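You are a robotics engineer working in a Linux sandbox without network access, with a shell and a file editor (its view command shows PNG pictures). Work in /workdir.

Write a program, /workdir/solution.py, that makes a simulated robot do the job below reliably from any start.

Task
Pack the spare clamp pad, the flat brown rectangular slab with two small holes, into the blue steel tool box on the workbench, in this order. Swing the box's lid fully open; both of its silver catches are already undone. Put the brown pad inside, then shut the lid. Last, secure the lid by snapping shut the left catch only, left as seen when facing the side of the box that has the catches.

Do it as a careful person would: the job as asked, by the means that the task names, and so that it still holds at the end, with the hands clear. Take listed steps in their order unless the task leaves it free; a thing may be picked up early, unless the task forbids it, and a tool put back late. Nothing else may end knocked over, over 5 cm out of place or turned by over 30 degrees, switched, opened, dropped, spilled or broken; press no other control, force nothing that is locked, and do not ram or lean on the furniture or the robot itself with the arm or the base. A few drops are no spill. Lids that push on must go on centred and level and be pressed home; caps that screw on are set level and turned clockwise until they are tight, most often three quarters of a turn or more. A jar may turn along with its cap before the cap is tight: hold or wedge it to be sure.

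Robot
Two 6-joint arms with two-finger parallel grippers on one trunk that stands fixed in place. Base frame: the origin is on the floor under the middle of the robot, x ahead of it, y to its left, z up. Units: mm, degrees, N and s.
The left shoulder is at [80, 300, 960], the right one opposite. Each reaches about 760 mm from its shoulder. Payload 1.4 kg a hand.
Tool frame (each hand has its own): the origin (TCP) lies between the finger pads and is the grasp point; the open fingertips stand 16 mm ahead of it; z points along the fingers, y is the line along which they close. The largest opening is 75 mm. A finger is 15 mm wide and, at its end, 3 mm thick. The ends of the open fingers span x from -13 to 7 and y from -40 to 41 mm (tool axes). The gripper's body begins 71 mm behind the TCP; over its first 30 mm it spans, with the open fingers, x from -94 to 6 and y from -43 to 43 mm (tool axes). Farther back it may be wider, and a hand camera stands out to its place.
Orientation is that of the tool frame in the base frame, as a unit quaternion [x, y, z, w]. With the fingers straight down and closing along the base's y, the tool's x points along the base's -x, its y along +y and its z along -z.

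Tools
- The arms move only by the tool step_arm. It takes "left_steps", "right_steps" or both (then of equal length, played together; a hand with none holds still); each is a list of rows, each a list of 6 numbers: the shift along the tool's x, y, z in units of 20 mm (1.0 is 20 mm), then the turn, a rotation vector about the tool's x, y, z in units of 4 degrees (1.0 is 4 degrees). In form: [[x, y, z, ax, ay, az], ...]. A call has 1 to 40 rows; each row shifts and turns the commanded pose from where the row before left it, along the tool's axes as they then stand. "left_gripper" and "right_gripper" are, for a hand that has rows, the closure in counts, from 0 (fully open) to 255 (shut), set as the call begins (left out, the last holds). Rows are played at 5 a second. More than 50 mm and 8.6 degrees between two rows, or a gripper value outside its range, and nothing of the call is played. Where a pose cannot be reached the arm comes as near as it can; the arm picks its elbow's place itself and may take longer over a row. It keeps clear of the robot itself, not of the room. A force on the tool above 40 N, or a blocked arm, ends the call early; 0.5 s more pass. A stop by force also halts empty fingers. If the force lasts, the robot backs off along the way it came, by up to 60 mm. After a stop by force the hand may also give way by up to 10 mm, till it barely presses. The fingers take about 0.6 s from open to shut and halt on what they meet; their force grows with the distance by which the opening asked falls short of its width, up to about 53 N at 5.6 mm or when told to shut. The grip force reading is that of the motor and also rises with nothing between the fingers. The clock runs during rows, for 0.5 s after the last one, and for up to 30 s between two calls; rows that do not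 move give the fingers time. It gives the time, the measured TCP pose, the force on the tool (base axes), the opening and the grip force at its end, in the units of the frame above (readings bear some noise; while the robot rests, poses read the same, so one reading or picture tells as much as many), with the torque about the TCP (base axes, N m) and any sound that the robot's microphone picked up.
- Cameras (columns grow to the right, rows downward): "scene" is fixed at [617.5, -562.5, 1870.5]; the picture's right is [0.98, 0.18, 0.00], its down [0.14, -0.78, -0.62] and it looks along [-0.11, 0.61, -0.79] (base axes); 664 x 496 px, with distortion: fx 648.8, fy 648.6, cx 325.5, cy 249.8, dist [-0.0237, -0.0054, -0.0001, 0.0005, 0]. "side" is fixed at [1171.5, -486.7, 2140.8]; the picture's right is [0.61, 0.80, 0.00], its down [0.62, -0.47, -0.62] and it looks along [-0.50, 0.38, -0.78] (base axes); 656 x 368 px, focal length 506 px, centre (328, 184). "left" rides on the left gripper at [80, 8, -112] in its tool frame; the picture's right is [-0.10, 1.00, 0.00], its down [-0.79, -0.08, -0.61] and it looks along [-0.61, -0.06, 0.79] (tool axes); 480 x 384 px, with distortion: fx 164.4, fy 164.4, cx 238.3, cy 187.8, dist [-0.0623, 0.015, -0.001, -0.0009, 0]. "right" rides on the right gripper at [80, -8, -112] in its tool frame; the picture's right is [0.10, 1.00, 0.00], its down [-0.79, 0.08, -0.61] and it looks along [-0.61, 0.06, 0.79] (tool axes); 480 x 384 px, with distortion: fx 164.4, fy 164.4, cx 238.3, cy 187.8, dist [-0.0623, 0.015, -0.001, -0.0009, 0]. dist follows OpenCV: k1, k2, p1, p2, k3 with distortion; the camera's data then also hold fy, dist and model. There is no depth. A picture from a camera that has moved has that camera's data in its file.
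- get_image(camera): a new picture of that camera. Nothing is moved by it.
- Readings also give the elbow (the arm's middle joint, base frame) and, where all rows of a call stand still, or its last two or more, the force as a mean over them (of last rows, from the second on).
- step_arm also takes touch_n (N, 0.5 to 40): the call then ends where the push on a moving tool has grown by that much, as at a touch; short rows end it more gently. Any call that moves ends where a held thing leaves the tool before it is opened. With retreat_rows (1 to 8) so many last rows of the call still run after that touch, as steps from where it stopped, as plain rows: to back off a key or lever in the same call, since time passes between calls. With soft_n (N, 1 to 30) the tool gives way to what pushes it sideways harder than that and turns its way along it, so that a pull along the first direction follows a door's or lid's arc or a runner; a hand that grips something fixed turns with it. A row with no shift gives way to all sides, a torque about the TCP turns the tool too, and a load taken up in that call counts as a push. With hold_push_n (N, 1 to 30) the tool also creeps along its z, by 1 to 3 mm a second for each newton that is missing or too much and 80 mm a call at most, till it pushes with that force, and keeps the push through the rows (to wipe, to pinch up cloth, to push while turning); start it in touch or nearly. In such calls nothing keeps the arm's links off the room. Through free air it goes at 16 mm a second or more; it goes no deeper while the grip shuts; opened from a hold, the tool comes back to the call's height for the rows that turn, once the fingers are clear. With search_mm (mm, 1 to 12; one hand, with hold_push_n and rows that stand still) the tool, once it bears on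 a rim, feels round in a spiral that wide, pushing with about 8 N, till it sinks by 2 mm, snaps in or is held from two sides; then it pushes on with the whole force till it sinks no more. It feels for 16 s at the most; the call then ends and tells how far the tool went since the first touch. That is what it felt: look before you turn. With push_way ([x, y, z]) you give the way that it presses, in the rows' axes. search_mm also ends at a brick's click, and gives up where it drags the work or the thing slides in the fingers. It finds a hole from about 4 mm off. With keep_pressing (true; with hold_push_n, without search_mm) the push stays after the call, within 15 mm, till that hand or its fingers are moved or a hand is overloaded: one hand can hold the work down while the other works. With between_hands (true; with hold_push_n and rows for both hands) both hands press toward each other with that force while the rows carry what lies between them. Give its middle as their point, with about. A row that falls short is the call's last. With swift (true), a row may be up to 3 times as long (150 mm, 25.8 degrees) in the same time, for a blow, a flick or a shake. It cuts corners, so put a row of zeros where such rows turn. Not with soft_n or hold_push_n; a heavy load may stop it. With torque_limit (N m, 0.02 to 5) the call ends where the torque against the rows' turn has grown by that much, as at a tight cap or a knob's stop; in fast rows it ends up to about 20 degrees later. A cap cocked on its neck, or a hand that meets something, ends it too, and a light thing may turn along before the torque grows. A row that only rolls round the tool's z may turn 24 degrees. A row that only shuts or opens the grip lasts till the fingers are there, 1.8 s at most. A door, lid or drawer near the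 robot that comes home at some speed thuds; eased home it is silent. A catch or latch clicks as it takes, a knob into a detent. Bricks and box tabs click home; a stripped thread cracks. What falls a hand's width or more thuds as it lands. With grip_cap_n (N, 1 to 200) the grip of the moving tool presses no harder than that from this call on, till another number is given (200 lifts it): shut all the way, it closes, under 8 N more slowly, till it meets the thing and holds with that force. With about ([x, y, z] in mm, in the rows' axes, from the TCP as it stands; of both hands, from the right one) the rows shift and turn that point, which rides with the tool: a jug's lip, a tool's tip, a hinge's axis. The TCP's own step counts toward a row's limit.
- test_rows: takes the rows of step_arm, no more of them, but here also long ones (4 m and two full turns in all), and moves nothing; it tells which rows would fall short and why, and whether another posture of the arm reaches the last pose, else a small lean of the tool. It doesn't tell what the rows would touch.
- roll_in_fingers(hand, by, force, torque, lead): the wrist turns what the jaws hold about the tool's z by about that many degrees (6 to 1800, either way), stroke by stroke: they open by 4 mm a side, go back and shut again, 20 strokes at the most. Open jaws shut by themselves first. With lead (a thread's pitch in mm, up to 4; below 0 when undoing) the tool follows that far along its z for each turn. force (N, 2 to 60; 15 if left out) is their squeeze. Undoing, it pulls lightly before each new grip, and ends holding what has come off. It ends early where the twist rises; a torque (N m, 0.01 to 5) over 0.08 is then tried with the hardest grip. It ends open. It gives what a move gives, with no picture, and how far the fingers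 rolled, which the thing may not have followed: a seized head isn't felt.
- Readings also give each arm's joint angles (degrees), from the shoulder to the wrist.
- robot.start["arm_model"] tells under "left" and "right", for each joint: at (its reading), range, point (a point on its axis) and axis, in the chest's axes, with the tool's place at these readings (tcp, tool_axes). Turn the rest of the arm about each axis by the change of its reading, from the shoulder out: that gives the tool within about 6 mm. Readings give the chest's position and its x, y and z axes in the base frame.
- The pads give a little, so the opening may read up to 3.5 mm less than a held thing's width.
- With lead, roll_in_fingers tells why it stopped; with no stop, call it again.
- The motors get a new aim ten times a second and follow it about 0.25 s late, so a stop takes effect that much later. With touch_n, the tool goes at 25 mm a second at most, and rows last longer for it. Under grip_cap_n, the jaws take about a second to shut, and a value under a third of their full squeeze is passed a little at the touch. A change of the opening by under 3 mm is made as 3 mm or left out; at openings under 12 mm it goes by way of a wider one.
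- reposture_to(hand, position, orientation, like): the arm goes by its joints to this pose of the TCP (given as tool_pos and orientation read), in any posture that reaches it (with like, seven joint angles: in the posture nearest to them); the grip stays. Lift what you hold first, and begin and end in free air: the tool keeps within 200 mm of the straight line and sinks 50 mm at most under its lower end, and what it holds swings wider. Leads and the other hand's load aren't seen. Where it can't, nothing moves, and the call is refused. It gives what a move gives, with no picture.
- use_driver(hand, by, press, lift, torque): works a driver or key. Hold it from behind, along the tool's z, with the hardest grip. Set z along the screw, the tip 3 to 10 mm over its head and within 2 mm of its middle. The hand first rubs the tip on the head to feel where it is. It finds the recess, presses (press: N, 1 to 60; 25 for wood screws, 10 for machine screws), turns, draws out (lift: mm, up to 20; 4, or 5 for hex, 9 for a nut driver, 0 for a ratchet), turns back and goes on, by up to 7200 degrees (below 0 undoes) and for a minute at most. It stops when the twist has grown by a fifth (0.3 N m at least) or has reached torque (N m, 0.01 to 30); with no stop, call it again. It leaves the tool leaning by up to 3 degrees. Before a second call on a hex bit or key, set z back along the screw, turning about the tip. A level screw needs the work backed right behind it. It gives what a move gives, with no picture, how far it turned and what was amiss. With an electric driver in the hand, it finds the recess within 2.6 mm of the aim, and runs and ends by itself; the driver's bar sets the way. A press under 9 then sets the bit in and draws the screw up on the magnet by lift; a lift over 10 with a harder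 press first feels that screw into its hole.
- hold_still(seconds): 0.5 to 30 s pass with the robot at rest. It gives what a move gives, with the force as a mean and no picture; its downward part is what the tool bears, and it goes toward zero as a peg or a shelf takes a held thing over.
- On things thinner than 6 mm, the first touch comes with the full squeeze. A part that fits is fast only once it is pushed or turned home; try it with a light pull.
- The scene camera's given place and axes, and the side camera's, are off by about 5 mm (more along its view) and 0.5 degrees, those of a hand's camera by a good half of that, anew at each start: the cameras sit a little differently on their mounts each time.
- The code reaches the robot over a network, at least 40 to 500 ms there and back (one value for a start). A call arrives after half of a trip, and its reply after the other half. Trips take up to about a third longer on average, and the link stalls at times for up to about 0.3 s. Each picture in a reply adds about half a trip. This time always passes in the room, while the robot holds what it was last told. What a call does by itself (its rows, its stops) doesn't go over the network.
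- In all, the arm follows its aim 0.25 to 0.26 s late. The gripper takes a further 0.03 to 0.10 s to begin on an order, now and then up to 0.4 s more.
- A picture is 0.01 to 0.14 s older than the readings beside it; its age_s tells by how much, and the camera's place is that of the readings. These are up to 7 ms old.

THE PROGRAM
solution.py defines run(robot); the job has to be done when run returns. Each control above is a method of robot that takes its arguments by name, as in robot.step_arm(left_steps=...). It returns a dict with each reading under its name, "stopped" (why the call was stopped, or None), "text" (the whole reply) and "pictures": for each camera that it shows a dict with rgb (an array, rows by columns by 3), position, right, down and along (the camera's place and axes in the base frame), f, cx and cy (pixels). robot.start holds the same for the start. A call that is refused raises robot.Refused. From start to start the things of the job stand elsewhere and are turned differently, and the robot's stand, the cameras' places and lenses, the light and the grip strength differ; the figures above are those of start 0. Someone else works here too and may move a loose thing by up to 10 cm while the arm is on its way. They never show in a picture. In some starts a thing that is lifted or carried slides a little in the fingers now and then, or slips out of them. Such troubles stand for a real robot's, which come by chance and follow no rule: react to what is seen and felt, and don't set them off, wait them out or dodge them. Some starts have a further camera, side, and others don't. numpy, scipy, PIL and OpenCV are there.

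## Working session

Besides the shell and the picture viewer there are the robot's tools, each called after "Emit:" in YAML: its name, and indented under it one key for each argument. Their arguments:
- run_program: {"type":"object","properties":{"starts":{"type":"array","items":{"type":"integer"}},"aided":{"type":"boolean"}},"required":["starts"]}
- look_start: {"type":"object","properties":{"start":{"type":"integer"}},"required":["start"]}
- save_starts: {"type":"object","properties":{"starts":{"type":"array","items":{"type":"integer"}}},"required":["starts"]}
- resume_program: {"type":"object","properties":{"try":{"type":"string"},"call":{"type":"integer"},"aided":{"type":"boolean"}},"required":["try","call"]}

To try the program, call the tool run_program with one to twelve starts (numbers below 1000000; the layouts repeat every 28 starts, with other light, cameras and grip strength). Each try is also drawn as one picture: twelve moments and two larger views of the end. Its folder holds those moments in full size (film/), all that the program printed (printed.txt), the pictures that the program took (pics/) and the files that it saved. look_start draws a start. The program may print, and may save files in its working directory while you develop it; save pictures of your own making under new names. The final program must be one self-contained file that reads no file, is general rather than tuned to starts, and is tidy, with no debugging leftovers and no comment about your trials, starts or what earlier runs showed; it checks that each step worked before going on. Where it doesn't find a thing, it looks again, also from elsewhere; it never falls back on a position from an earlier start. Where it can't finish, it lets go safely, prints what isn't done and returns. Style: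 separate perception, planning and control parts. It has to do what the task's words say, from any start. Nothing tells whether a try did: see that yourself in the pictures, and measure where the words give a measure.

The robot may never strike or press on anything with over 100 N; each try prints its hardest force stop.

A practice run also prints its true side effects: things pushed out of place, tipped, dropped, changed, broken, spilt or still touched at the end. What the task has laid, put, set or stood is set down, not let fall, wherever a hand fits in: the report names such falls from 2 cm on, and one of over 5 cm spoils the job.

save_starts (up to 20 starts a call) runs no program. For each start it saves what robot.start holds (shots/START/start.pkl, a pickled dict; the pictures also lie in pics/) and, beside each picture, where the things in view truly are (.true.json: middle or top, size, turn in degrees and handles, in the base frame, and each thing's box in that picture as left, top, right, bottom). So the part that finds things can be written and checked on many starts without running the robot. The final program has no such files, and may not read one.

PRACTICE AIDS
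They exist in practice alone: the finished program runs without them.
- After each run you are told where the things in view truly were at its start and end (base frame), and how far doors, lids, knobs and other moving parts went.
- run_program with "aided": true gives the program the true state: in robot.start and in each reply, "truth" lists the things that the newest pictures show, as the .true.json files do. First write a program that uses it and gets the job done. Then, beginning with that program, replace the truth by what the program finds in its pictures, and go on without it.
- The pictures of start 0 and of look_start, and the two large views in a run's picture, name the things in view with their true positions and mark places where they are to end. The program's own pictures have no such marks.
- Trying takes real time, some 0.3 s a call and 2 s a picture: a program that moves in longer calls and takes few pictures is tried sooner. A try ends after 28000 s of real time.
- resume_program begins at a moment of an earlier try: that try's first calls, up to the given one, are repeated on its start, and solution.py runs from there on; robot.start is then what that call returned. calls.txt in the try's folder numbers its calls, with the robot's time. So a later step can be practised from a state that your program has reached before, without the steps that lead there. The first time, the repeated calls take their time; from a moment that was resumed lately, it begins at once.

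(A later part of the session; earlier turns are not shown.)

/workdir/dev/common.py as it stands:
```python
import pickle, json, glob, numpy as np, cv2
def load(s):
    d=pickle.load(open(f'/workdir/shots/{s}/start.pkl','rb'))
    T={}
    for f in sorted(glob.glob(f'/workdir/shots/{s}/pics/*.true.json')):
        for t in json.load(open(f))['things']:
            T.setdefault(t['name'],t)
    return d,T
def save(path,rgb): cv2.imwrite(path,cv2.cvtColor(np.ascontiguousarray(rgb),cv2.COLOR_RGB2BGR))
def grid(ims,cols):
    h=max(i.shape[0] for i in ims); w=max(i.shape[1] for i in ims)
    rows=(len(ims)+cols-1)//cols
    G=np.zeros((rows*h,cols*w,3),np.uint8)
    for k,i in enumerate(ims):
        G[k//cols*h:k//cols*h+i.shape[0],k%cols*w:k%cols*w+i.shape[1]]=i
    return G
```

View /workdir/view/scenes0.png

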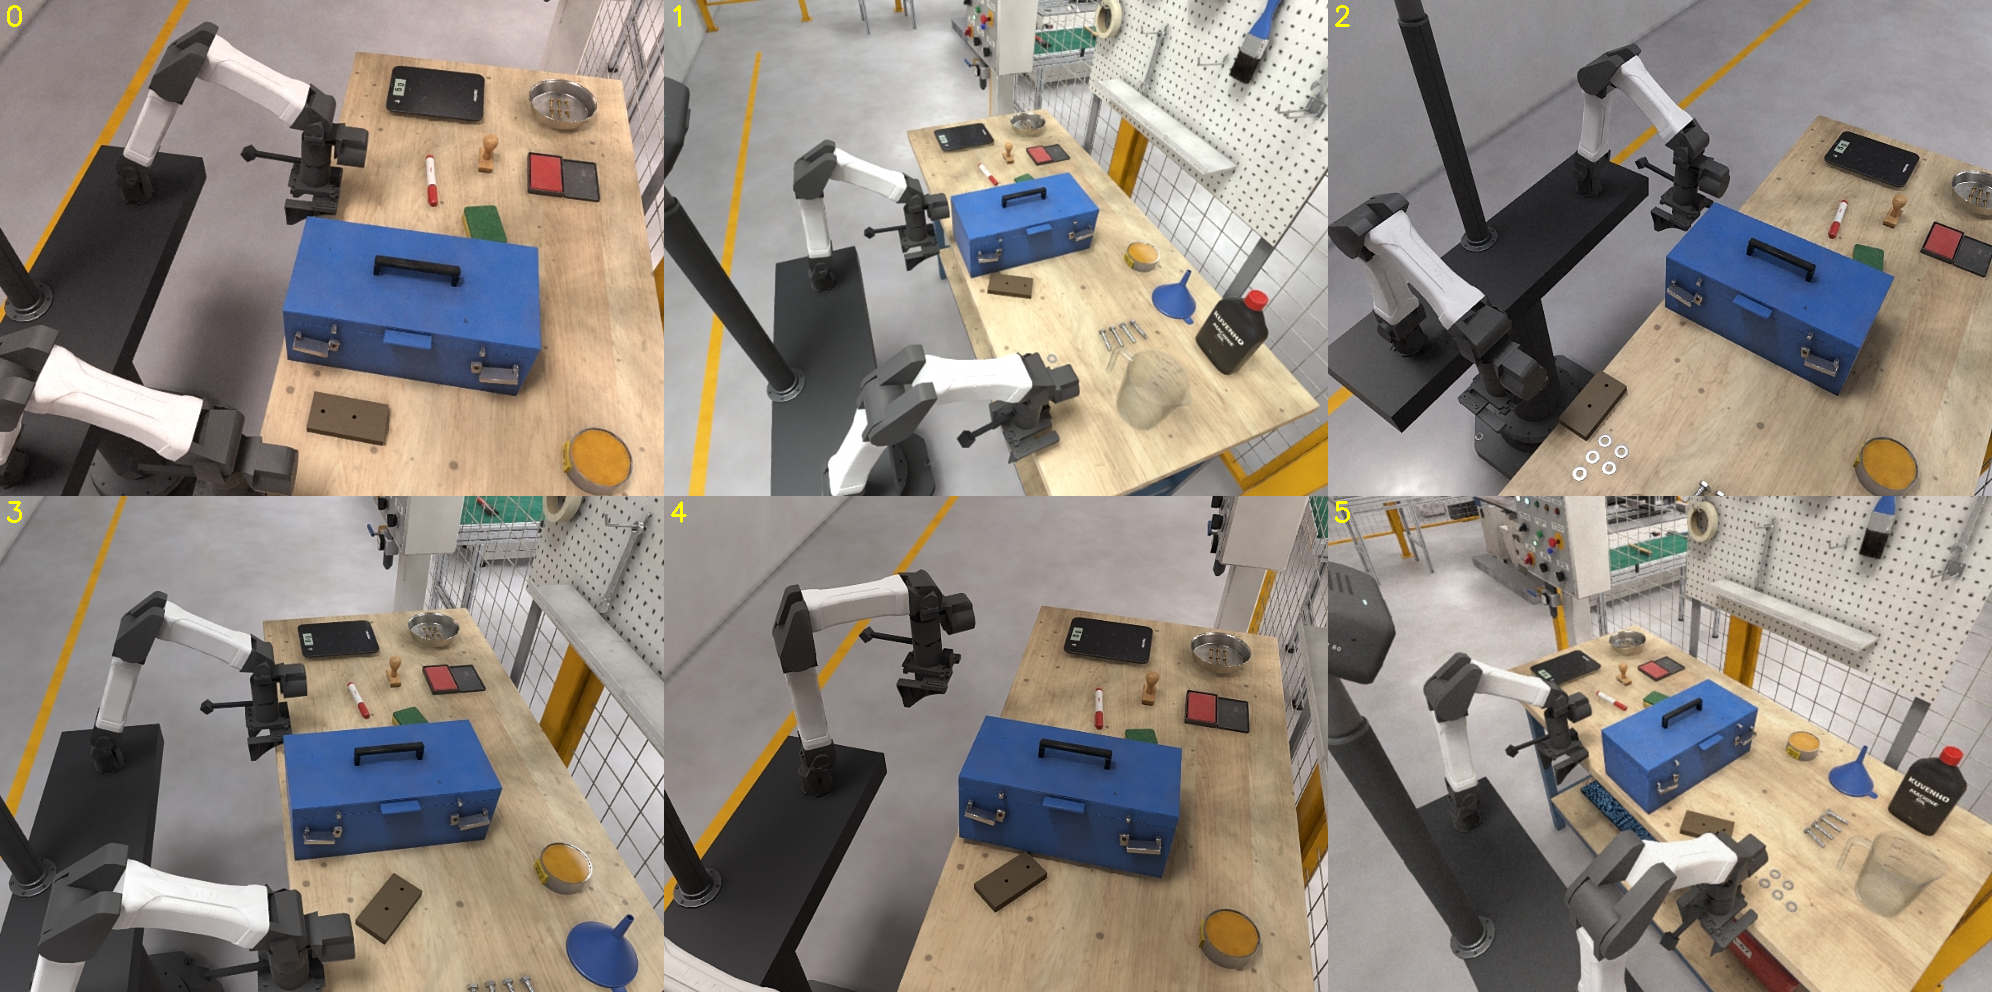

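View /workdir/view/scenes1.png

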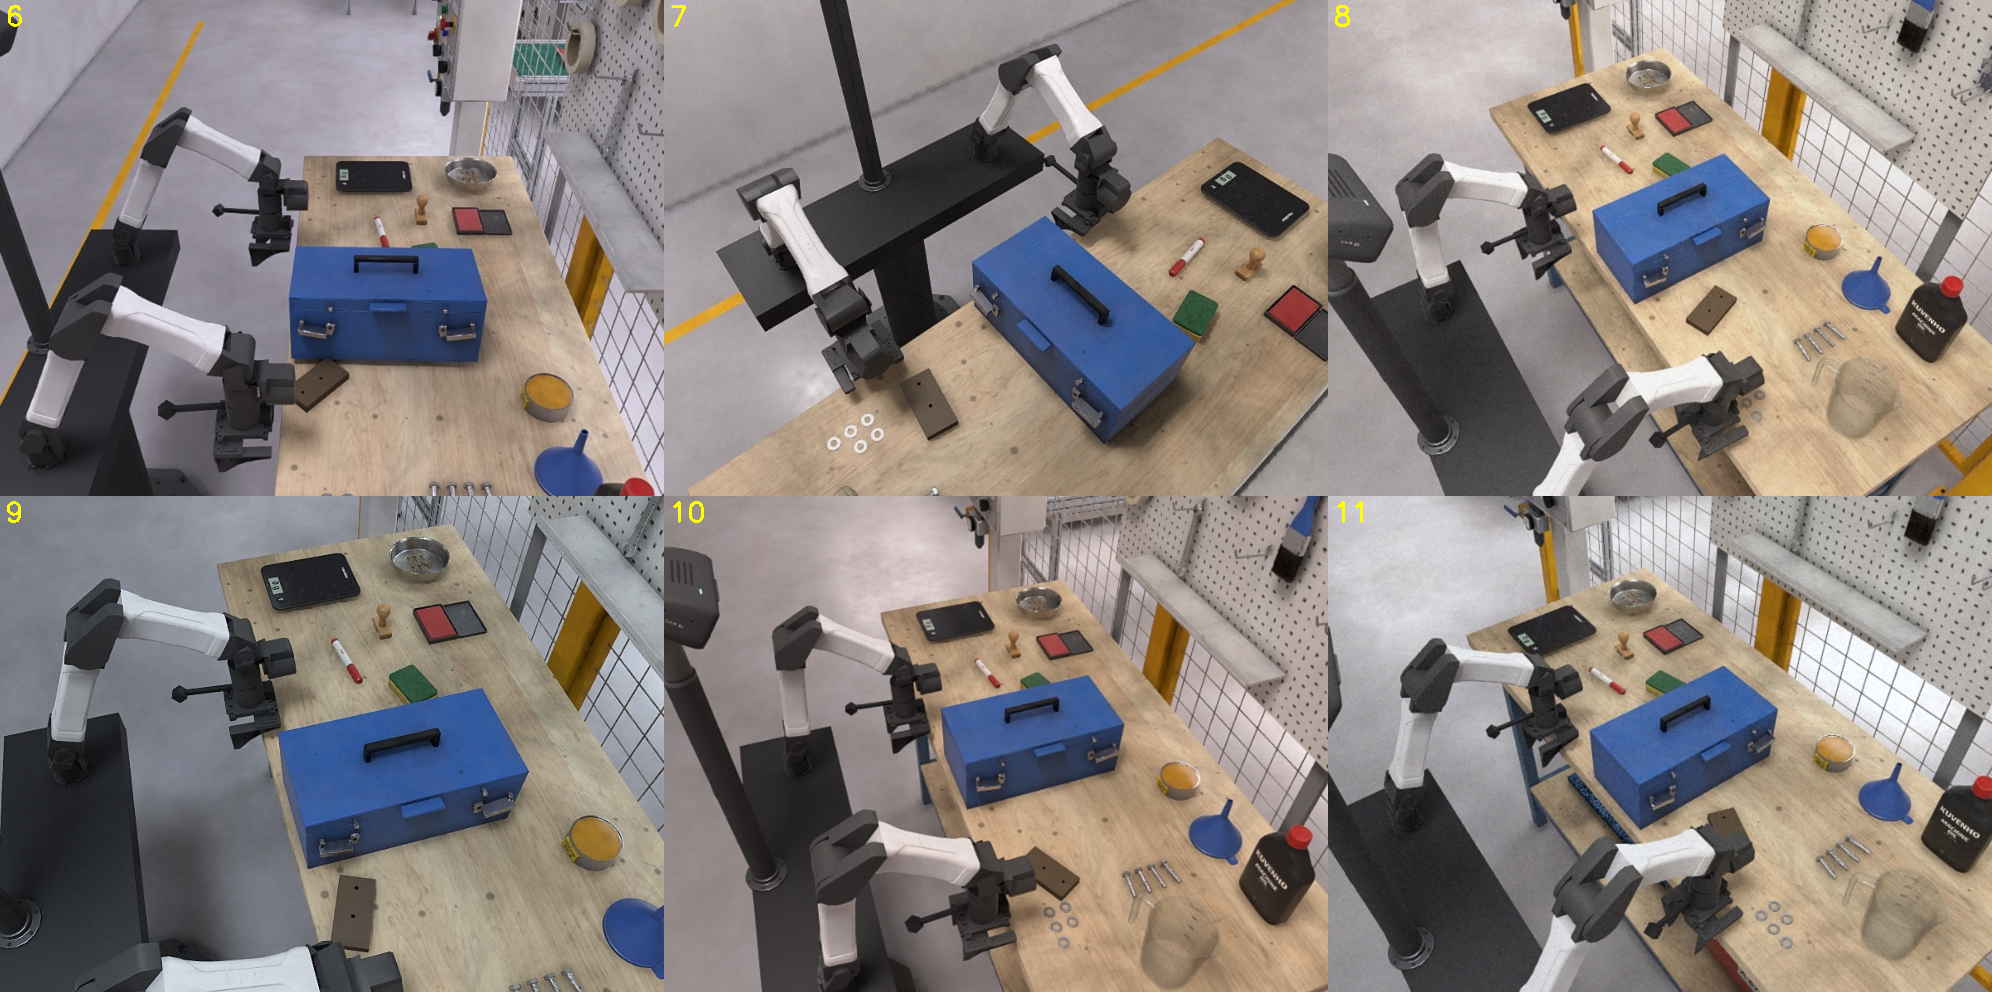

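View /workdir/view/scenes4.png

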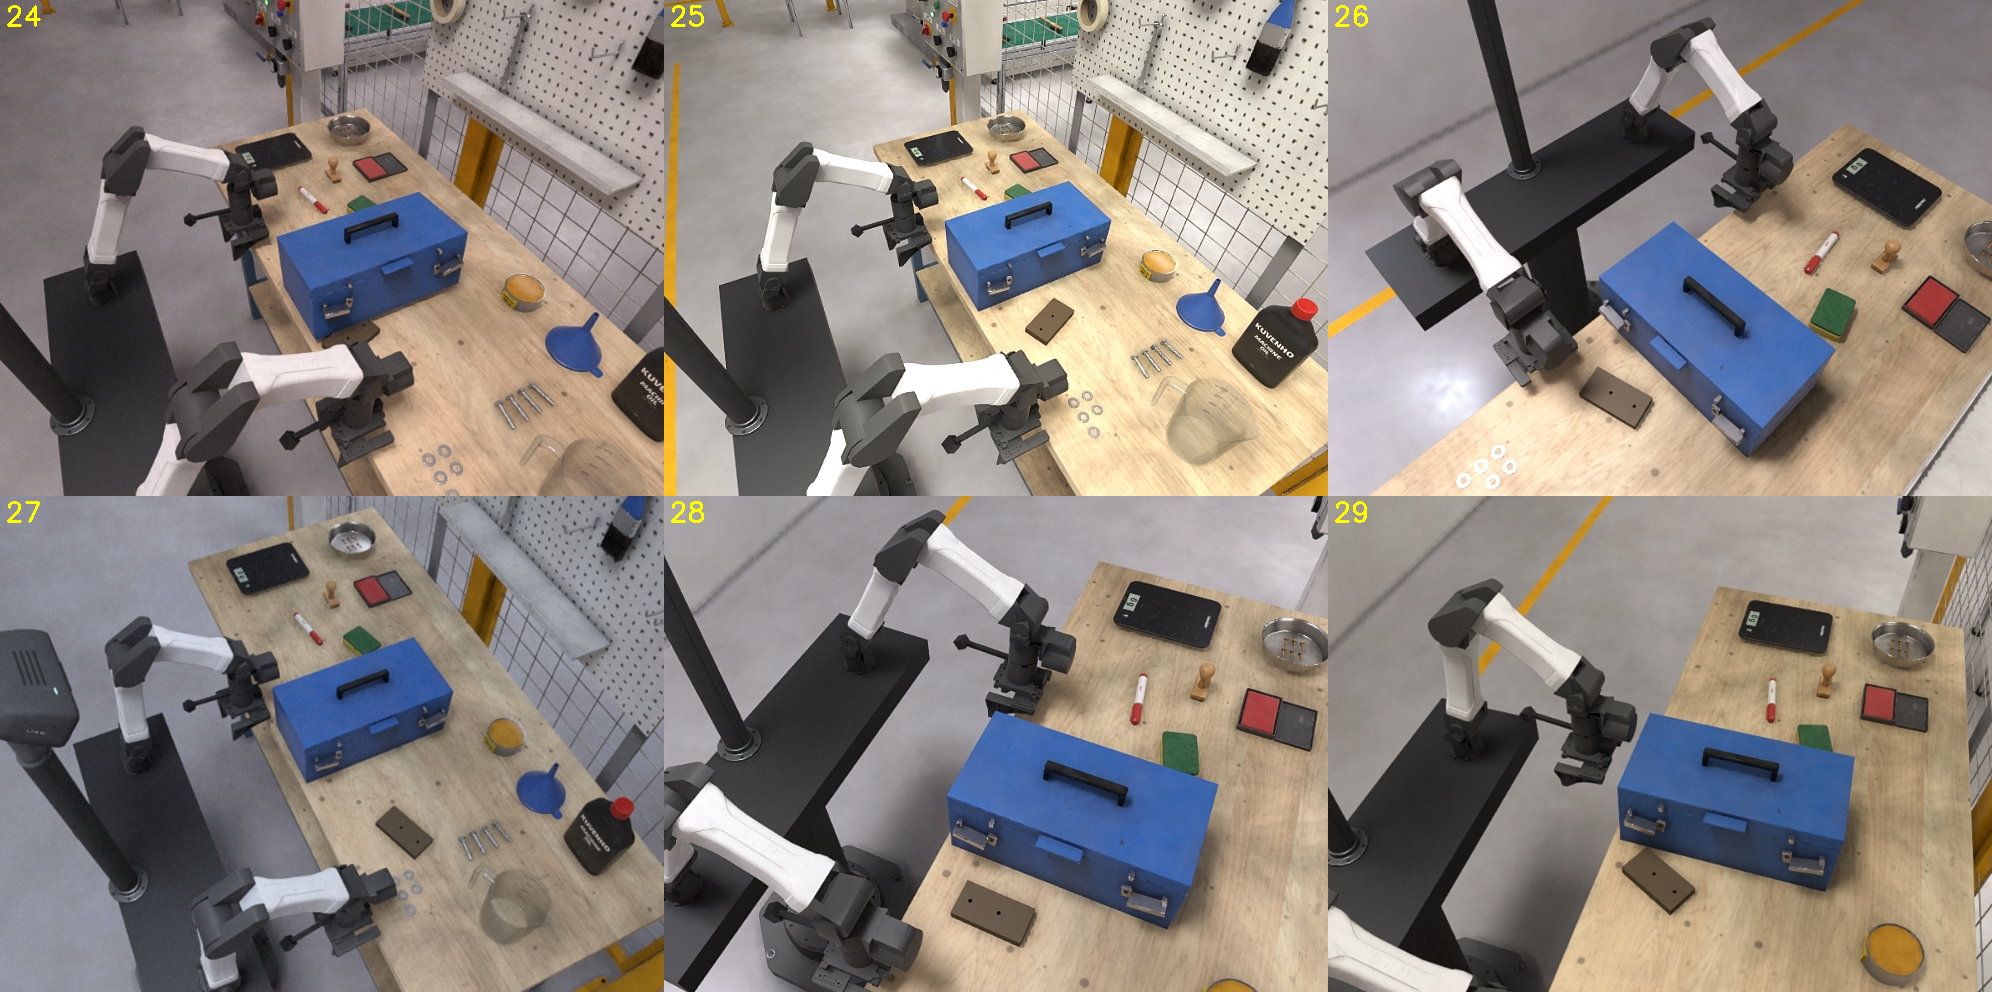

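```bash
cd /workdir/dev; python3 -c "
from common import *
ims=[]
for s in [0,6,4,24,32,34]:
    d,T=load(s); im=d['pictures']['scene']['rgb']
    tt={t['name']:t for t in json.load(open(f'../shots/{s}/pics/000_scene.true.json'))['things']}
    b=tt['tool box']['box']; cx=(b[0]+b[2])//2; cy=(b[1]+b[3])//2
    c=im[max(0,cy-100):cy+100,max(0,cx-150):cx+150]
    ims.append(cv2.resize(c,None,fx=3,fy=3,interpolation=cv2.INTER_CUBIC))
    print(s,[tt.get(k) for k in ['tool box','tool box lid','spare clamp pad']])
save('../view/z.png',grid(ims,2))
"
```

```text
0 [{'name': 'tool box', 'centre': [655.0, 41.0, 962.0], 'size': [380.0, 190.0, 125.0], 'yaw': 0.0, 'tilt': 0, 'foot_top_z': [900.0, 1025.0], 'box': [284, 320, 536, 396]}, {'name': 'tool box lid', 'centre': [655.0, 38.0, 1051.0], 'handles': [[655.0, -68.0, 1043.0]], 'moves': 'turns', 'axis': [-1.0, 0.0, 0.0], 'pivot': [655.0, 139.0, 1024.0], 'now': -0.0, 'shut_open': [0.0, 100.0], 'box': [283, 216, 541, 359]}, {'name': 'spare clamp pad', 'centre': [582.0, -142.0, 909.0], 'size': [120.0, 62.0, 18.0], 'yaw': -1.0, 'tilt': 0, 'foot_top_z': [900.0, 917.0], 'box': [307, 391, 389, 446]}]
6 [{'name': 'tool box', 'centre': [704.0, -4.0, 971.0], 'size': [380.0, 190.0, 125.0], 'yaw': -1.0, 'tilt': 5, 'foot_top_z': [900.0, 1042.0], 'box': [289, 309, 485, 362]}, {'name': 'tool box lid', 'centre': [704.0, 1.0, 1060.0], 'handles': [[702.0, -105.0, 1062.0]], 'moves': 'turns', 'axis': [-1.0, 0.01, 0.0], 'pivot': [705.0, 99.0, 1024.0], 'now': -0.0, 'shut_open': [0.0, 100.0], 'box': [288, 246, 488, 313]}, {'name': 'spare clamp pad', 'centre': [567.0, -161.0, 909.0], 'size': [120.0, 62.0, 18.0], 'yaw': 47.0, 'tilt': 0, 'foot_top_z': [900.0, 918.0], 'box': [295, 359, 349, 413]}]
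4 [{'name': 'tool box', 'centre': [604.0, 297.0, 971.0], 'size': [380.0, 190.0, 125.0], 'yaw': 0.0, 'tilt': 5, 'foot_top_z': [900.0, 1042.0], 'box': [294, 293, 511, 382]}, {'name': 'tool box lid', 'centre': [604.0, 301.0, 1060.0], 'handles': [[604.0, 196.0, 1061.0]], 'moves': 'turns', 'axis': [-1.0, 0.0, 0.0], 'pivot': [604.0, 400.0, 1024.0], 'now': -0.0, 'shut_open': [0.0, 100.0], 'box': [294, 219, 518, 333]}, {'name': 'spare clamp pad', 'centre': [530.0, 130.0, 909.0], 'size': [120.0, 62.0, 18.0], 'yaw': -128.0, 'tilt': 0, 'foot_top_z': [900.0, 918.0], 'box': [310, 355, 383, 417]}]
24 [{'name': 'tool box', 'centre': [655.0, 0.0, 972.0], 'size': [380.0, 190.0, 125.0], 'yaw': -1.0, 'tilt': 6, 'foot_top_z': [900.0, 1044.0], 'box': [278, 242, 466, 340]}, {'name': 'tool box lid', 'centre': [655.0, 6.0, 1061.0], 'handles': [[653.0, -100.0, 1064.0]], 'moves': 'turns', 'axis': [-1.0, 0.02, 0.0], 'pivot': [658.0, 104.0, 1023.0], 'now': -0.0, 'shut_open': [0.0, 100.0], 'box': [277, 192, 468, 299]}, {'name': 'spare clamp pad', 'centre': [539.0, -120.0, 909.0], 'size': [120.0, 62.0, 18.0], 'yaw': -164.0, 'tilt': 0, 'foot_top_z': [900.0, 918.0], 'box': [321, 319, 380, 350]}]
32 [{'name': 'tool box', 'centre': [604.0, 297.0, 971.0], 'size': [380.0, 190.0, 125.0], 'yaw': 0.0, 'tilt': 5, 'foot_top_z': [900.0, 1042.0], 'box': [295, 304, 512, 404]}, {'name': 'tool box lid', 'centre': [604.0, 301.0, 1060.0], 'handles': [[604.0, 196.0, 1061.0]], 'moves': 'turns', 'axis': [-1.0, 0.0, 0.0], 'pivot': [604.0, 400.0, 1024.0], 'now': -0.0, 'shut_open': [0.0, 100.0], 'box': [296, 242, 520, 348]}, {'name': 'spare clamp pad', 'centre': [530.0, 130.0, 909.0], 'size': [120.0, 62.0, 18.0], 'yaw': -128.0, 'tilt': 0, 'foot_top_z': [900.0, 918.0], 'box': [307, 373, 382, 431]}]
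34 [{'name': 'tool box', 'centre': [704.0, -4.0, 971.0], 'size': [380.0, 190.0, 125.0], 'yaw': -1.0, 'tilt': 5, 'foot_top_z': [900.0, 1042.0], 'box': [273, 220, 444, 338]}, {'name': 'tool box lid', 'centre': [704.0, 1.0, 1060.0], 'handles': [[702.0, -105.0, 1062.0]], 'moves': 'turns', 'axis': [-1.0, 0.01, 0.0], 'pivot': [705.0, 99.0, 1024.0], 'now': -0.0, 'shut_open': [0.0, 100.0], 'box': [272, 180, 445, 300]}, {'name': 'spare clamp pad', 'centre': [567.0, -161.0, 909.0], 'size': [120.0, 62.0, 18.0], 'yaw': 47.0, 'tilt': 0, 'foot_top_z': [900.0, 918.0], 'box': [352, 319, 382, 355]}]
```

View /workdir/view/z.png

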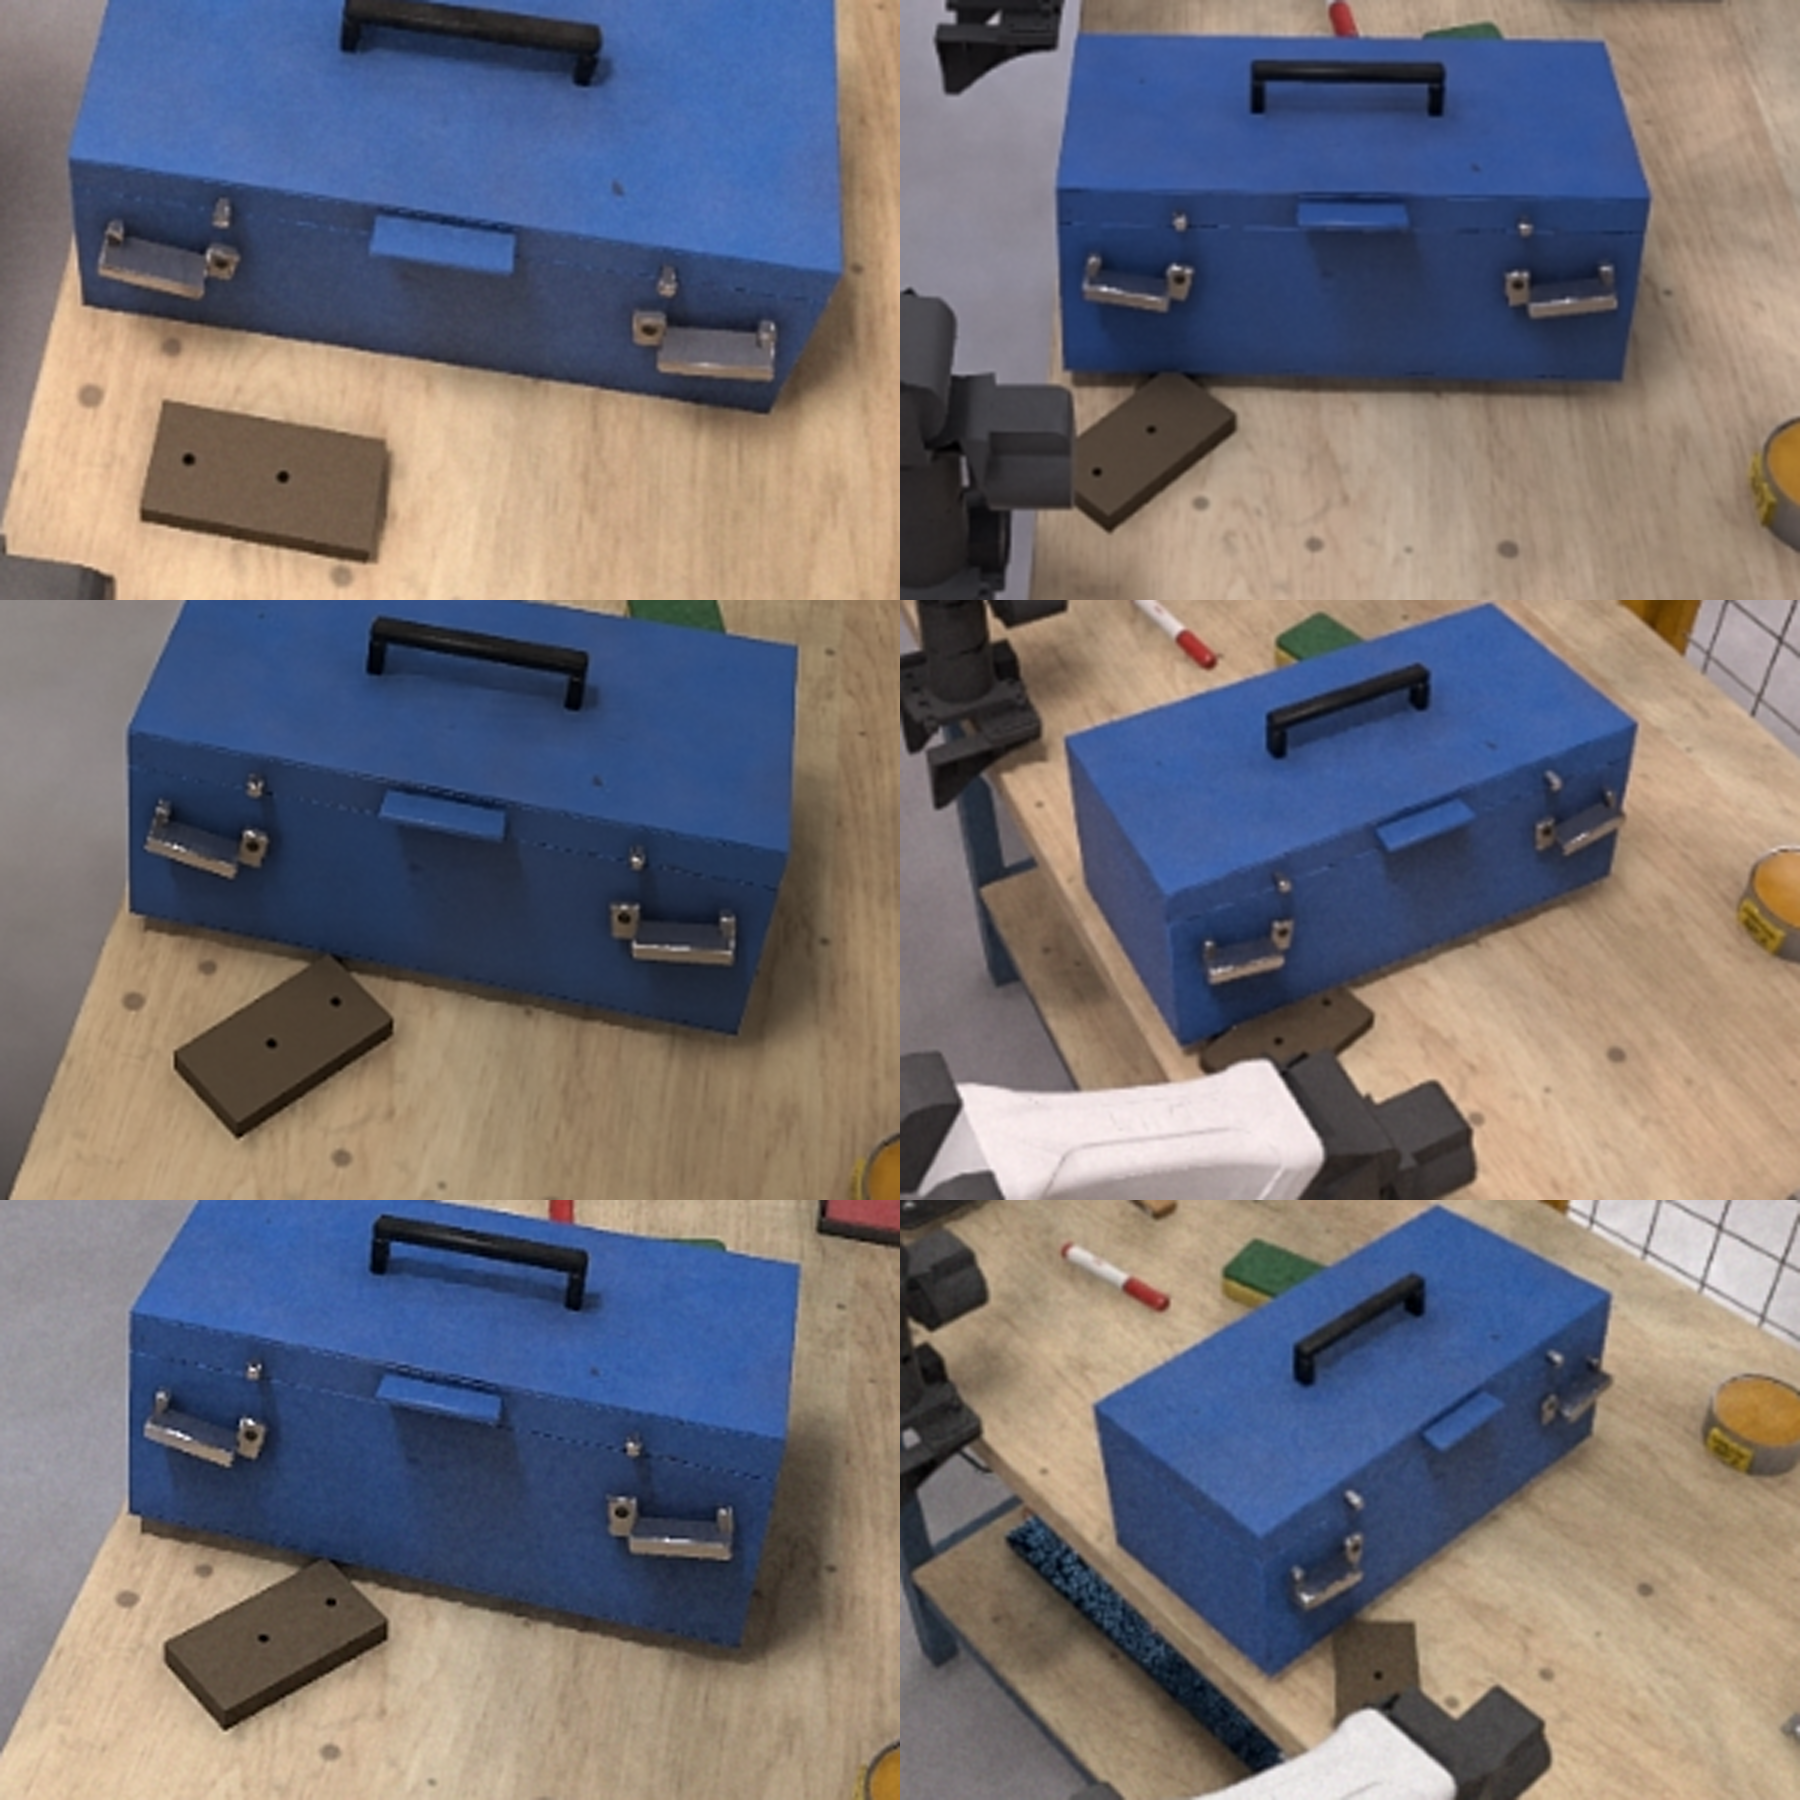

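```bash
cd /workdir/dev; cat > kin.py <<'E'
import numpy as np
from scipy.spatial.transform import Rotation as Rot

def unit(v):
    v = np.asarray(v, float)
    return v / np.linalg.norm(v)

def pose(R=None, p=(0, 0, 0)):
    T = np.eye(4)
    if R is not None: T[:3, :3] = R
    T[:3, 3] = p
    return T

def rot(axis, deg):
    return Rot.from_rotvec(unit(axis) * np.radians(deg)).as_matrix()

def inv(T):
    return pose(T[:3, :3].T, -T[:3, :3].T @ T[:3, 3])

def frame(z, y):
    z = unit(z); x = unit(np.cross(y, z))
    return np.column_stack([x, np.cross(z, x), z])

SIDE = {'left': 1, 'right': -1}
UP, FORE, BEND, L45, L5T, OFF = 264.0, 252.3, 13.76, 74.0, 166.5, 43.8

def fk(hand, q):
    s = SIDE[hand]
    R = rot([0, 0, 1], -s * q[0]); p = np.array([60., 300. * s, 960.]) + R @ [20, 0, 0]
    pts = [p]
    p = p + R @ rot([0, 1, 0], q[1]) @ [0, 0, UP]; pts.append(p)
    p = p + R @ rot([0, 1, 0], q[1] + q[2] - BEND) @ [0, 0, FORE]; pts.append(p)
    R = R @ rot([0, 1, 0], q[1] + q[2] + q[3])
    p = p + R @ [0, 0, L45]; pts.append(p)
    R = R @ rot([1, 0, 0], -s * (q[4] - 90)) @ rot([0, 0, 1], -s * q[5])
    return pose(R, p + R @ [OFF, 0, L5T]), pts

LO = np.array([-148, -88, 14, -88, 2, -118.]); HI = np.array([173, 118, 175, 88, 178, 118.])

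def ik(hand, T):
    s = SIDE[hand]
    R = T[:3, :3]
    w = T[:3, 3] - R @ [OFF, 0, L5T] - [60, 300 * s, 960]
    az = np.degrees(np.arctan2(w[1], w[0]))
    M = rot([0, 0, 1], -az) @ R
    pitch, a, b = Rot.from_matrix(M).as_euler('YXZ', degrees=True)
    pitch = (pitch + 60) % 360 - 60
    r = np.hypot(w[0], w[1]) - 20 - L45 * np.sin(np.radians(pitch)); h = w[2] - L45 * np.cos(np.radians(pitch))
    d = np.hypot(r, h)
    e = np.degrees(np.arccos(np.clip((d * d - UP * UP - FORE * FORE) / (2 * UP * FORE), -1, 1)))
    q2 = np.degrees(np.arctan2(r, h) - np.arctan2(FORE * np.sin(np.radians(e)), UP + FORE * np.cos(np.radians(e))))
    q = np.array([-s * az, q2, e + BEND, pitch - q2 - e - BEND, 90 - s * a, -s * b])
    return q, UP + FORE - d
E
python3 -c "
from common import *; from kin import *
np.set_printoptions(precision=2,suppress=True)
for s in [0,1,4,17]:
  d,T=load(s)
  for h in ['left','right']:
    q=np.delete(d[h+'_joint angles'],2); F,_=fk(h,q); M=pose(Rot.from_quat(d[h+'_orientation']).as_matrix(),d[h+'_tool_pos'])
    print(q,F[:3,3]-M[:3,3],np.degrees(Rot.from_matrix(F[:3,:3].T@M[:3,:3]).as_rotvec()),ik(h,M))
"
cat > probe_head.py <<'E'
import pickle, time
LOG=[]
class Rec:
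    def __init__(s,r): s.r=r; s.start=r.start; s.Refused=r.Refused; LOG.append(('start',{},r.start))
    def __getattr__(s,n):
        f=getattr(s.r,n)
        def g(**k):
            o=f(**k); LOG.append((n,k,o)); return o
        return g
def dump(): pickle.dump(LOG,open('log.pkl','wb'))
np.set_printoptions(precision=1,suppress=True,linewidth=200)
def meas(o,h): return pose(Rot.from_quat(o[h+'_orientation']).as_matrix(),o[h+'_tool_pos'])
def rows_between(A,B,mm=25,deg=6):
    D=inv(A)@B; rv=Rot.from_matrix(D[:3,:3]).as_rotvec()
    n=int(max(1,np.ceil(np.linalg.norm(D[:3,3])/mm),np.ceil(np.degrees(np.linalg.norm(rv))/deg)))
    rows=[];P=np.eye(4)
    for i in range(1,n+1):
        Q=pose(Rot.from_rotvec(rv*i/n).as_matrix(),D[:3,3]*i/n); S=inv(P)@Q; P=Q
        rows.append(list(S[:3,3]/20)+list(np.degrees(Rot.from_matrix(S[:3,:3]).as_rotvec())/4))
    return [[float(x) for x in r] for r in rows]
def err(A,B): return B[:3,3]-A[:3,3], np.degrees(Rot.from_matrix(B[:3,:3]@A[:3,:3].T).as_rotvec())
E
cat > p1.py <<'E'
def run(robot):
    robot=Rec(robot)
    try: main(robot)
    finally: dump()
def main(robot):
    cmd={h:meas(robot.start,h) for h in SIDE}
    def go(h,T,still=0,**k):
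        rows=rows_between(cmd[h],T)+[[0]*6]*still
        o=robot.step_arm(**{h+'_steps':rows},**k); cmd[h]=T
        print(h,'t',o['clock'],'n',len(rows),'err',*err(T,meas(o,h)),'F',o[h+'_wrist_force'],o['stopped'],list(o['pictures']),'q',o[h+'_joint angles'],ik(h,T)[0])
        return o
    for h in SIDE:
        T=cmd[h].copy(); T[:3,3]+=[-40,0,200]; o=go(h,T)
    print(o['text']); print(o.keys())
    for i in range(3): o=go('right',cmd['right'])
    o=go('right',pose(frame([1,0,-1],[0,1,0]),[500,-250,1100]),2)
    robot.get_image(camera='right'); robot.get_image(camera='scene')
    o=go('right',pose(frame([1,1,-0.6],[-1,1,0]),[560,-180,1100]),2)
    robot.get_image(camera='right'); robot.get_image(camera='scene')
    o=go('left',pose(frame([1,-0.4,-1],[0.4,1,0]),[540,100,1220]),2)
    robot.get_image(camera='left'); robot.get_image(camera='scene')
    o=go('right',pose(frame([1,0,0],[0,0,-1]),[620,-250,1300]),2)
    robot.get_image(camera='right'); robot.get_image(camera='scene'); robot.get_image(camera='side')
    o=go('right',pose(frame([1,0,0],[0,0.5,-0.85]),[620,-300,1400]),2,right_gripper=255)
    robot.get_image(camera='right'); robot.get_image(camera='scene')
    o=go('right',pose(frame([1,0,0],[0,0.85,0.5]),[620,-300,1350]),2,right_gripper=0)
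    o=robot.get_image(camera='right'); print(o['text']); print(o.keys()); robot.get_image(camera='scene')
    o=robot.test_rows(right_steps=[[0,0,10,0,0,0]]); print(o)
E
cat kin.py probe_head.py p1.py > ../solution.py
```

```text
[-0.4 26.7 93.2 59.7 89.7 -0.4] [ 0.05  0.3  -0.58] [-0.07 -0.06 -0.  ] (array([-0.33, 26.6 , 93.2 , 59.74, 89.77, -0.32]), np.float64(119.10822548478296))
[ 0.2 26.8 93.3 59.8 90.1 -0.2] [ 0.26 -0.36 -0.01] [ 0.01 -0.01 -0.06] (array([ 0.27, 26.73, 93.4 , 59.76, 90.11, -0.19]), np.float64(119.67294315405945))
[  0.3   7.8 118.2  53.6  89.7  -0.3] [ 0.03 -0.24 -0.33] [ 0.04 -0.06 -0.14] (array([  0.21,   7.71, 118.21,  53.62,  89.66,  -0.25]), np.float64(199.90436184645262))
[ 0.3 26.8 93.3 59.8 90.  -0.2] [ 0.26  0.32 -0.31] [ 0.   -0.01  0.04] (array([ 0.25, 26.71, 93.35, 59.82, 90.  , -0.21]), np.float64(119.54742508265764))
[-36.2   1.4  90.7  87.7  90.  -35.8] [ 0.22 -0.05 -0.31] [ 0.   -0.07 -0.06] (array([-36.27,   1.34,  90.68,  87.73,  89.96, -35.81]), np.float64(111.93685816606279))
[  0.3   7.9 118.3  53.4  90.5  -0.3] [ 0.17  0.11 -0.1 ] [-0.04 -0.06  0.03] (array([  0.25,   7.8 , 118.38,  53.36,  90.46,  -0.32]), np.float64(200.49378245135654))
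[  0.3   7.2 116.9  56.6  89.8  -0.2] [ 0.22 -0.   -0.33] [ 0.03 -0.01 -0.04] (array([  0.28,   7.12, 116.91,  56.66,  89.77,  -0.18]), np.float64(195.30254495518477))
[  0.3   7.9 118.2  53.1  89.6  -0.3] [ 0.1  -0.06 -0.39] [-0.06 -0.    0.03] (array([  0.27,   7.84, 118.17,  53.19,  89.54,  -0.3 ]), np.float64(199.75381081687584))
```

Emit:
run_program:
  starts: [0]
  aided: true

```text
start 0: the program ran to its end; ended at 33 s after 25 calls; force stops 0; side effects: none; picture: runs/003_start0/film.png
truly, at the start (base frame, mm): tool box lid middle [655.0, 38.0, 1051.0], turned to -0.0 degrees (shut 0.0, open 100.0); spare clamp pad middle [582.0, -142.0, 909.0], turned -1.0 degrees; tool box middle [655.0, 41.0, 962.0], turned 0.0 degrees; tool box left catch middle [514.0, -65.0, 984.0], turned to 80.0 degrees (shut 0.0, open 80.0); washer middle [540.0, -360.0, 901.0], turned -90.0 degrees; washer middle [540.0, -395.0, 901.0], turned -90.0 degrees; washer middle [575.0, -360.0, 901.0], turned -90.0 degrees; washer middle [540.0, -430.0, 901.0], turned -90.0 degrees; washer middle [575.0, -395.0, 901.0], turned -90.0 degrees; right workbench drawer middle [648.0, -249.0, 778.0], slid to 0.0 (shut 0.0, open 415.0); marker pen middle [670.0, 400.0, 909.0], turned -82.0 degrees; left workbench drawer middle [648.0, 409.0, 778.0], slid to 0.0 (shut 0.0, open 415.0); bolt middle [720.0, -360.0, 909.0], turned -98.0 degrees; parts scale tare button middle [574.0, 625.0, 919.0], slid to -0.0 (shut 0.0, open 2.0); sponge middle [780.0, 280.0, 916.0]; measuring jug middle [700.0, -520.0, 972.0], turned 110.0 degrees
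truly, at the end (base frame, mm): tool box lid middle [655.0, 38.0, 1051.0], turned to -0.0 degrees (shut 0.0, open 100.0); spare clamp pad middle [582.0, -142.0, 909.0], turned -1.0 degrees; tool box middle [655.0, 41.0, 962.0], turned 0.0 degrees; tool box left catch middle [514.0, -65.0, 984.0], turned to 80.0 degrees (shut 0.0, open 80.0); marker pen middle [670.0, 400.0, 909.0], turned -82.0 degrees; sponge middle [780.0, 280.0, 916.0]; bolt middle [720.0, -360.0, 909.0], turned -98.0 degrees; washer middle [575.0, -360.0, 901.0], turned -90.0 degrees; tool box right catch middle [796.0, -65.0, 984.0], turned to 80.0 degrees (shut 0.0, open 80.0); measuring jug middle [700.0, -520.0, 972.0], turned 110.0 degrees; washer middle [540.0, -360.0, 901.0], turned -90.0 degrees; washer middle [575.0, -395.0, 901.0], turned -90.0 degrees; washer middle [540.0, -395.0, 901.0], turned -90.0 degrees; lid middle [960.0, -480.0, 1115.0], turned -90.0 degrees; washer middle [540.0, -430.0, 901.0], turned -90.0 degrees
truly, parts that move: tool box lid turns from 0 (shut) to 100 (open) degrees: -0 at the start, -0 to -0 on the way, -0 at the end; tool box left catch turns from 0 (shut) to 80 (open) degrees: 80 at the start, 80 to 80 on the way, 80 at the end; right workbench drawer slides from 0 (shut) to 415 (open) mm: 0 at the start, 0 to 0 on the way, 0 at the end; left workbench drawer slides from 0 (shut) to 415 (open) mm: 0 at the start, 0 to 0 on the way, 0 at the end; parts scale tare button slides from 0 (shut) to 2 (open) mm: -0 at the start, -0 to -0 on the way, -0 at the end; tool box right catch turns from 0 (shut) to 80 (open) degrees: 80 at the start, 80 to 80 on the way, 80 at the end
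; short by 146.0 mm and 0.0 degrees; no clear posture reaches the last pose from here)', 'truth': [{'name': 'tool box lid', 'centre': [655.0, 38.0, 1051.0], 'handles': [[655.0, -68.0, 1043.0]], 'moves': 'turns', 'axis': [-1.0, 0.0, 0.0], 'pivot': [655.0, 139.0, 1024.0], 'now': -0.0, 'shut_open': [0.0, 100.0]}, {'name': 'spare clamp pad', 'centre': [582.0, -142.0, 909.0], 'size': [120.0, 62.0, 18.0], 'yaw': -1.0, 'tilt': 0, 'foot_top_z': [900.0, 917.0]}, {'name': 'tool box', 'centre': [655.0, 41.0, 962.0], 'size': [380.0, 190.0, 125.0], 'yaw': 0.0, 'tilt': 0, 'foot_top_z': [900.0, 1025.0]}, {'name': 'tool box left catch', 'centre': [514.0, -65.0, 984.0], 'handles': [[504.0, -71.0, 984.0]], 'moves': 'turns', 'axis': [0.0, -1.0, 0.0], 'pivot': [545.0, -54.0, 989.0], 'now': 80.0, 'shut_open': [0.0, 80.0]}, {'name': 'marker pen', 'centre': [670.0, 400.0, 909.0], 'size': [135.0, 20.0, 18.0], 'yaw': -82.0, 'tilt': 0, 'foot_top_z': [900.0, 918.0]}, {'name': 'sponge', 'centre': [780.0, 280.0, 916.0], 'corners': [[821.0, 244.0, 903.0], [797.0, 331.0, 903.0], [739.0, 316.0, 903.0], [763.0, 229.0, 929.0]], 'top_z': 932.0}, {'name': 'bolt', 'centre': [720.0, -360.0, 909.0], 'size': [58.0, 20.0, 17.0], 'yaw': -98.0, 'tilt': 0, 'foot_top_z': [900.0, 917.0]}, {'name': 'washer', 'centre': [575.0, -360.0, 901.0], 'size': [24.0, 24.0, 3.0], 'yaw': -90.0, 'tilt': 0, 'foot_top_z': [900.0, 903.0]}, {'name': 'tool box right catch', 'centre': [796.0, -65.0, 984.0], 'handles': [[806.0, -71.0, 984.0]], 'moves': 'turns', 'axis': [0.0, 1.0, 0.0], 'pivot': [765.0, -54.0, 989.0], 'now': 80.0, 'shut_open': [0.0, 80.0]}, {'name': 'measuring jug', 'centre': [700.0, -520.0, 972.0], 'size': [173.0, 120.0, 145.0], 'yaw': 110.0, 'tilt': 0, 'foot_top_z': [900.0, 1045.0], 'handles': [[673.0, -444.0, 980.0]]},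 {'name': 'washer', 'centre': [540.0, -360.0, 901.0], 'size': [24.0, 24.0, 3.0], 'yaw': -90.0, 'tilt': 0, 'foot_top_z': [900.0, 903.0]}, {'name': 'washer', 'centre': [575.0, -395.0, 901.0], 'size': [24.0, 24.0, 3.0], 'yaw': -90.0, 'tilt': 0, 'foot_top_z': [900.0, 903.0]}, {'name': 'washer', 'centre': [540.0, -395.0, 901.0], 'size': [24.0, 24.0, 3.0], 'yaw': -90.0, 'tilt': 0, 'foot_top_z': [900.0, 903.0]}, {'name': 'lid', 'centre': [960.0, -480.0, 1115.0], 'size': [40.0, 40.0, 22.0], 'yaw': -90.0, 'tilt': 0, 'foot_top_z': [1104.0, 1126.0]}, {'name': 'washer', 'centre': [540.0, -430.0, 901.0], 'size': [24.0, 24.0, 3.0], 'yaw': -90.0, 'tilt': 0, 'foot_top_z': [900.0, 903.0]}], 'pictures': {}}
```

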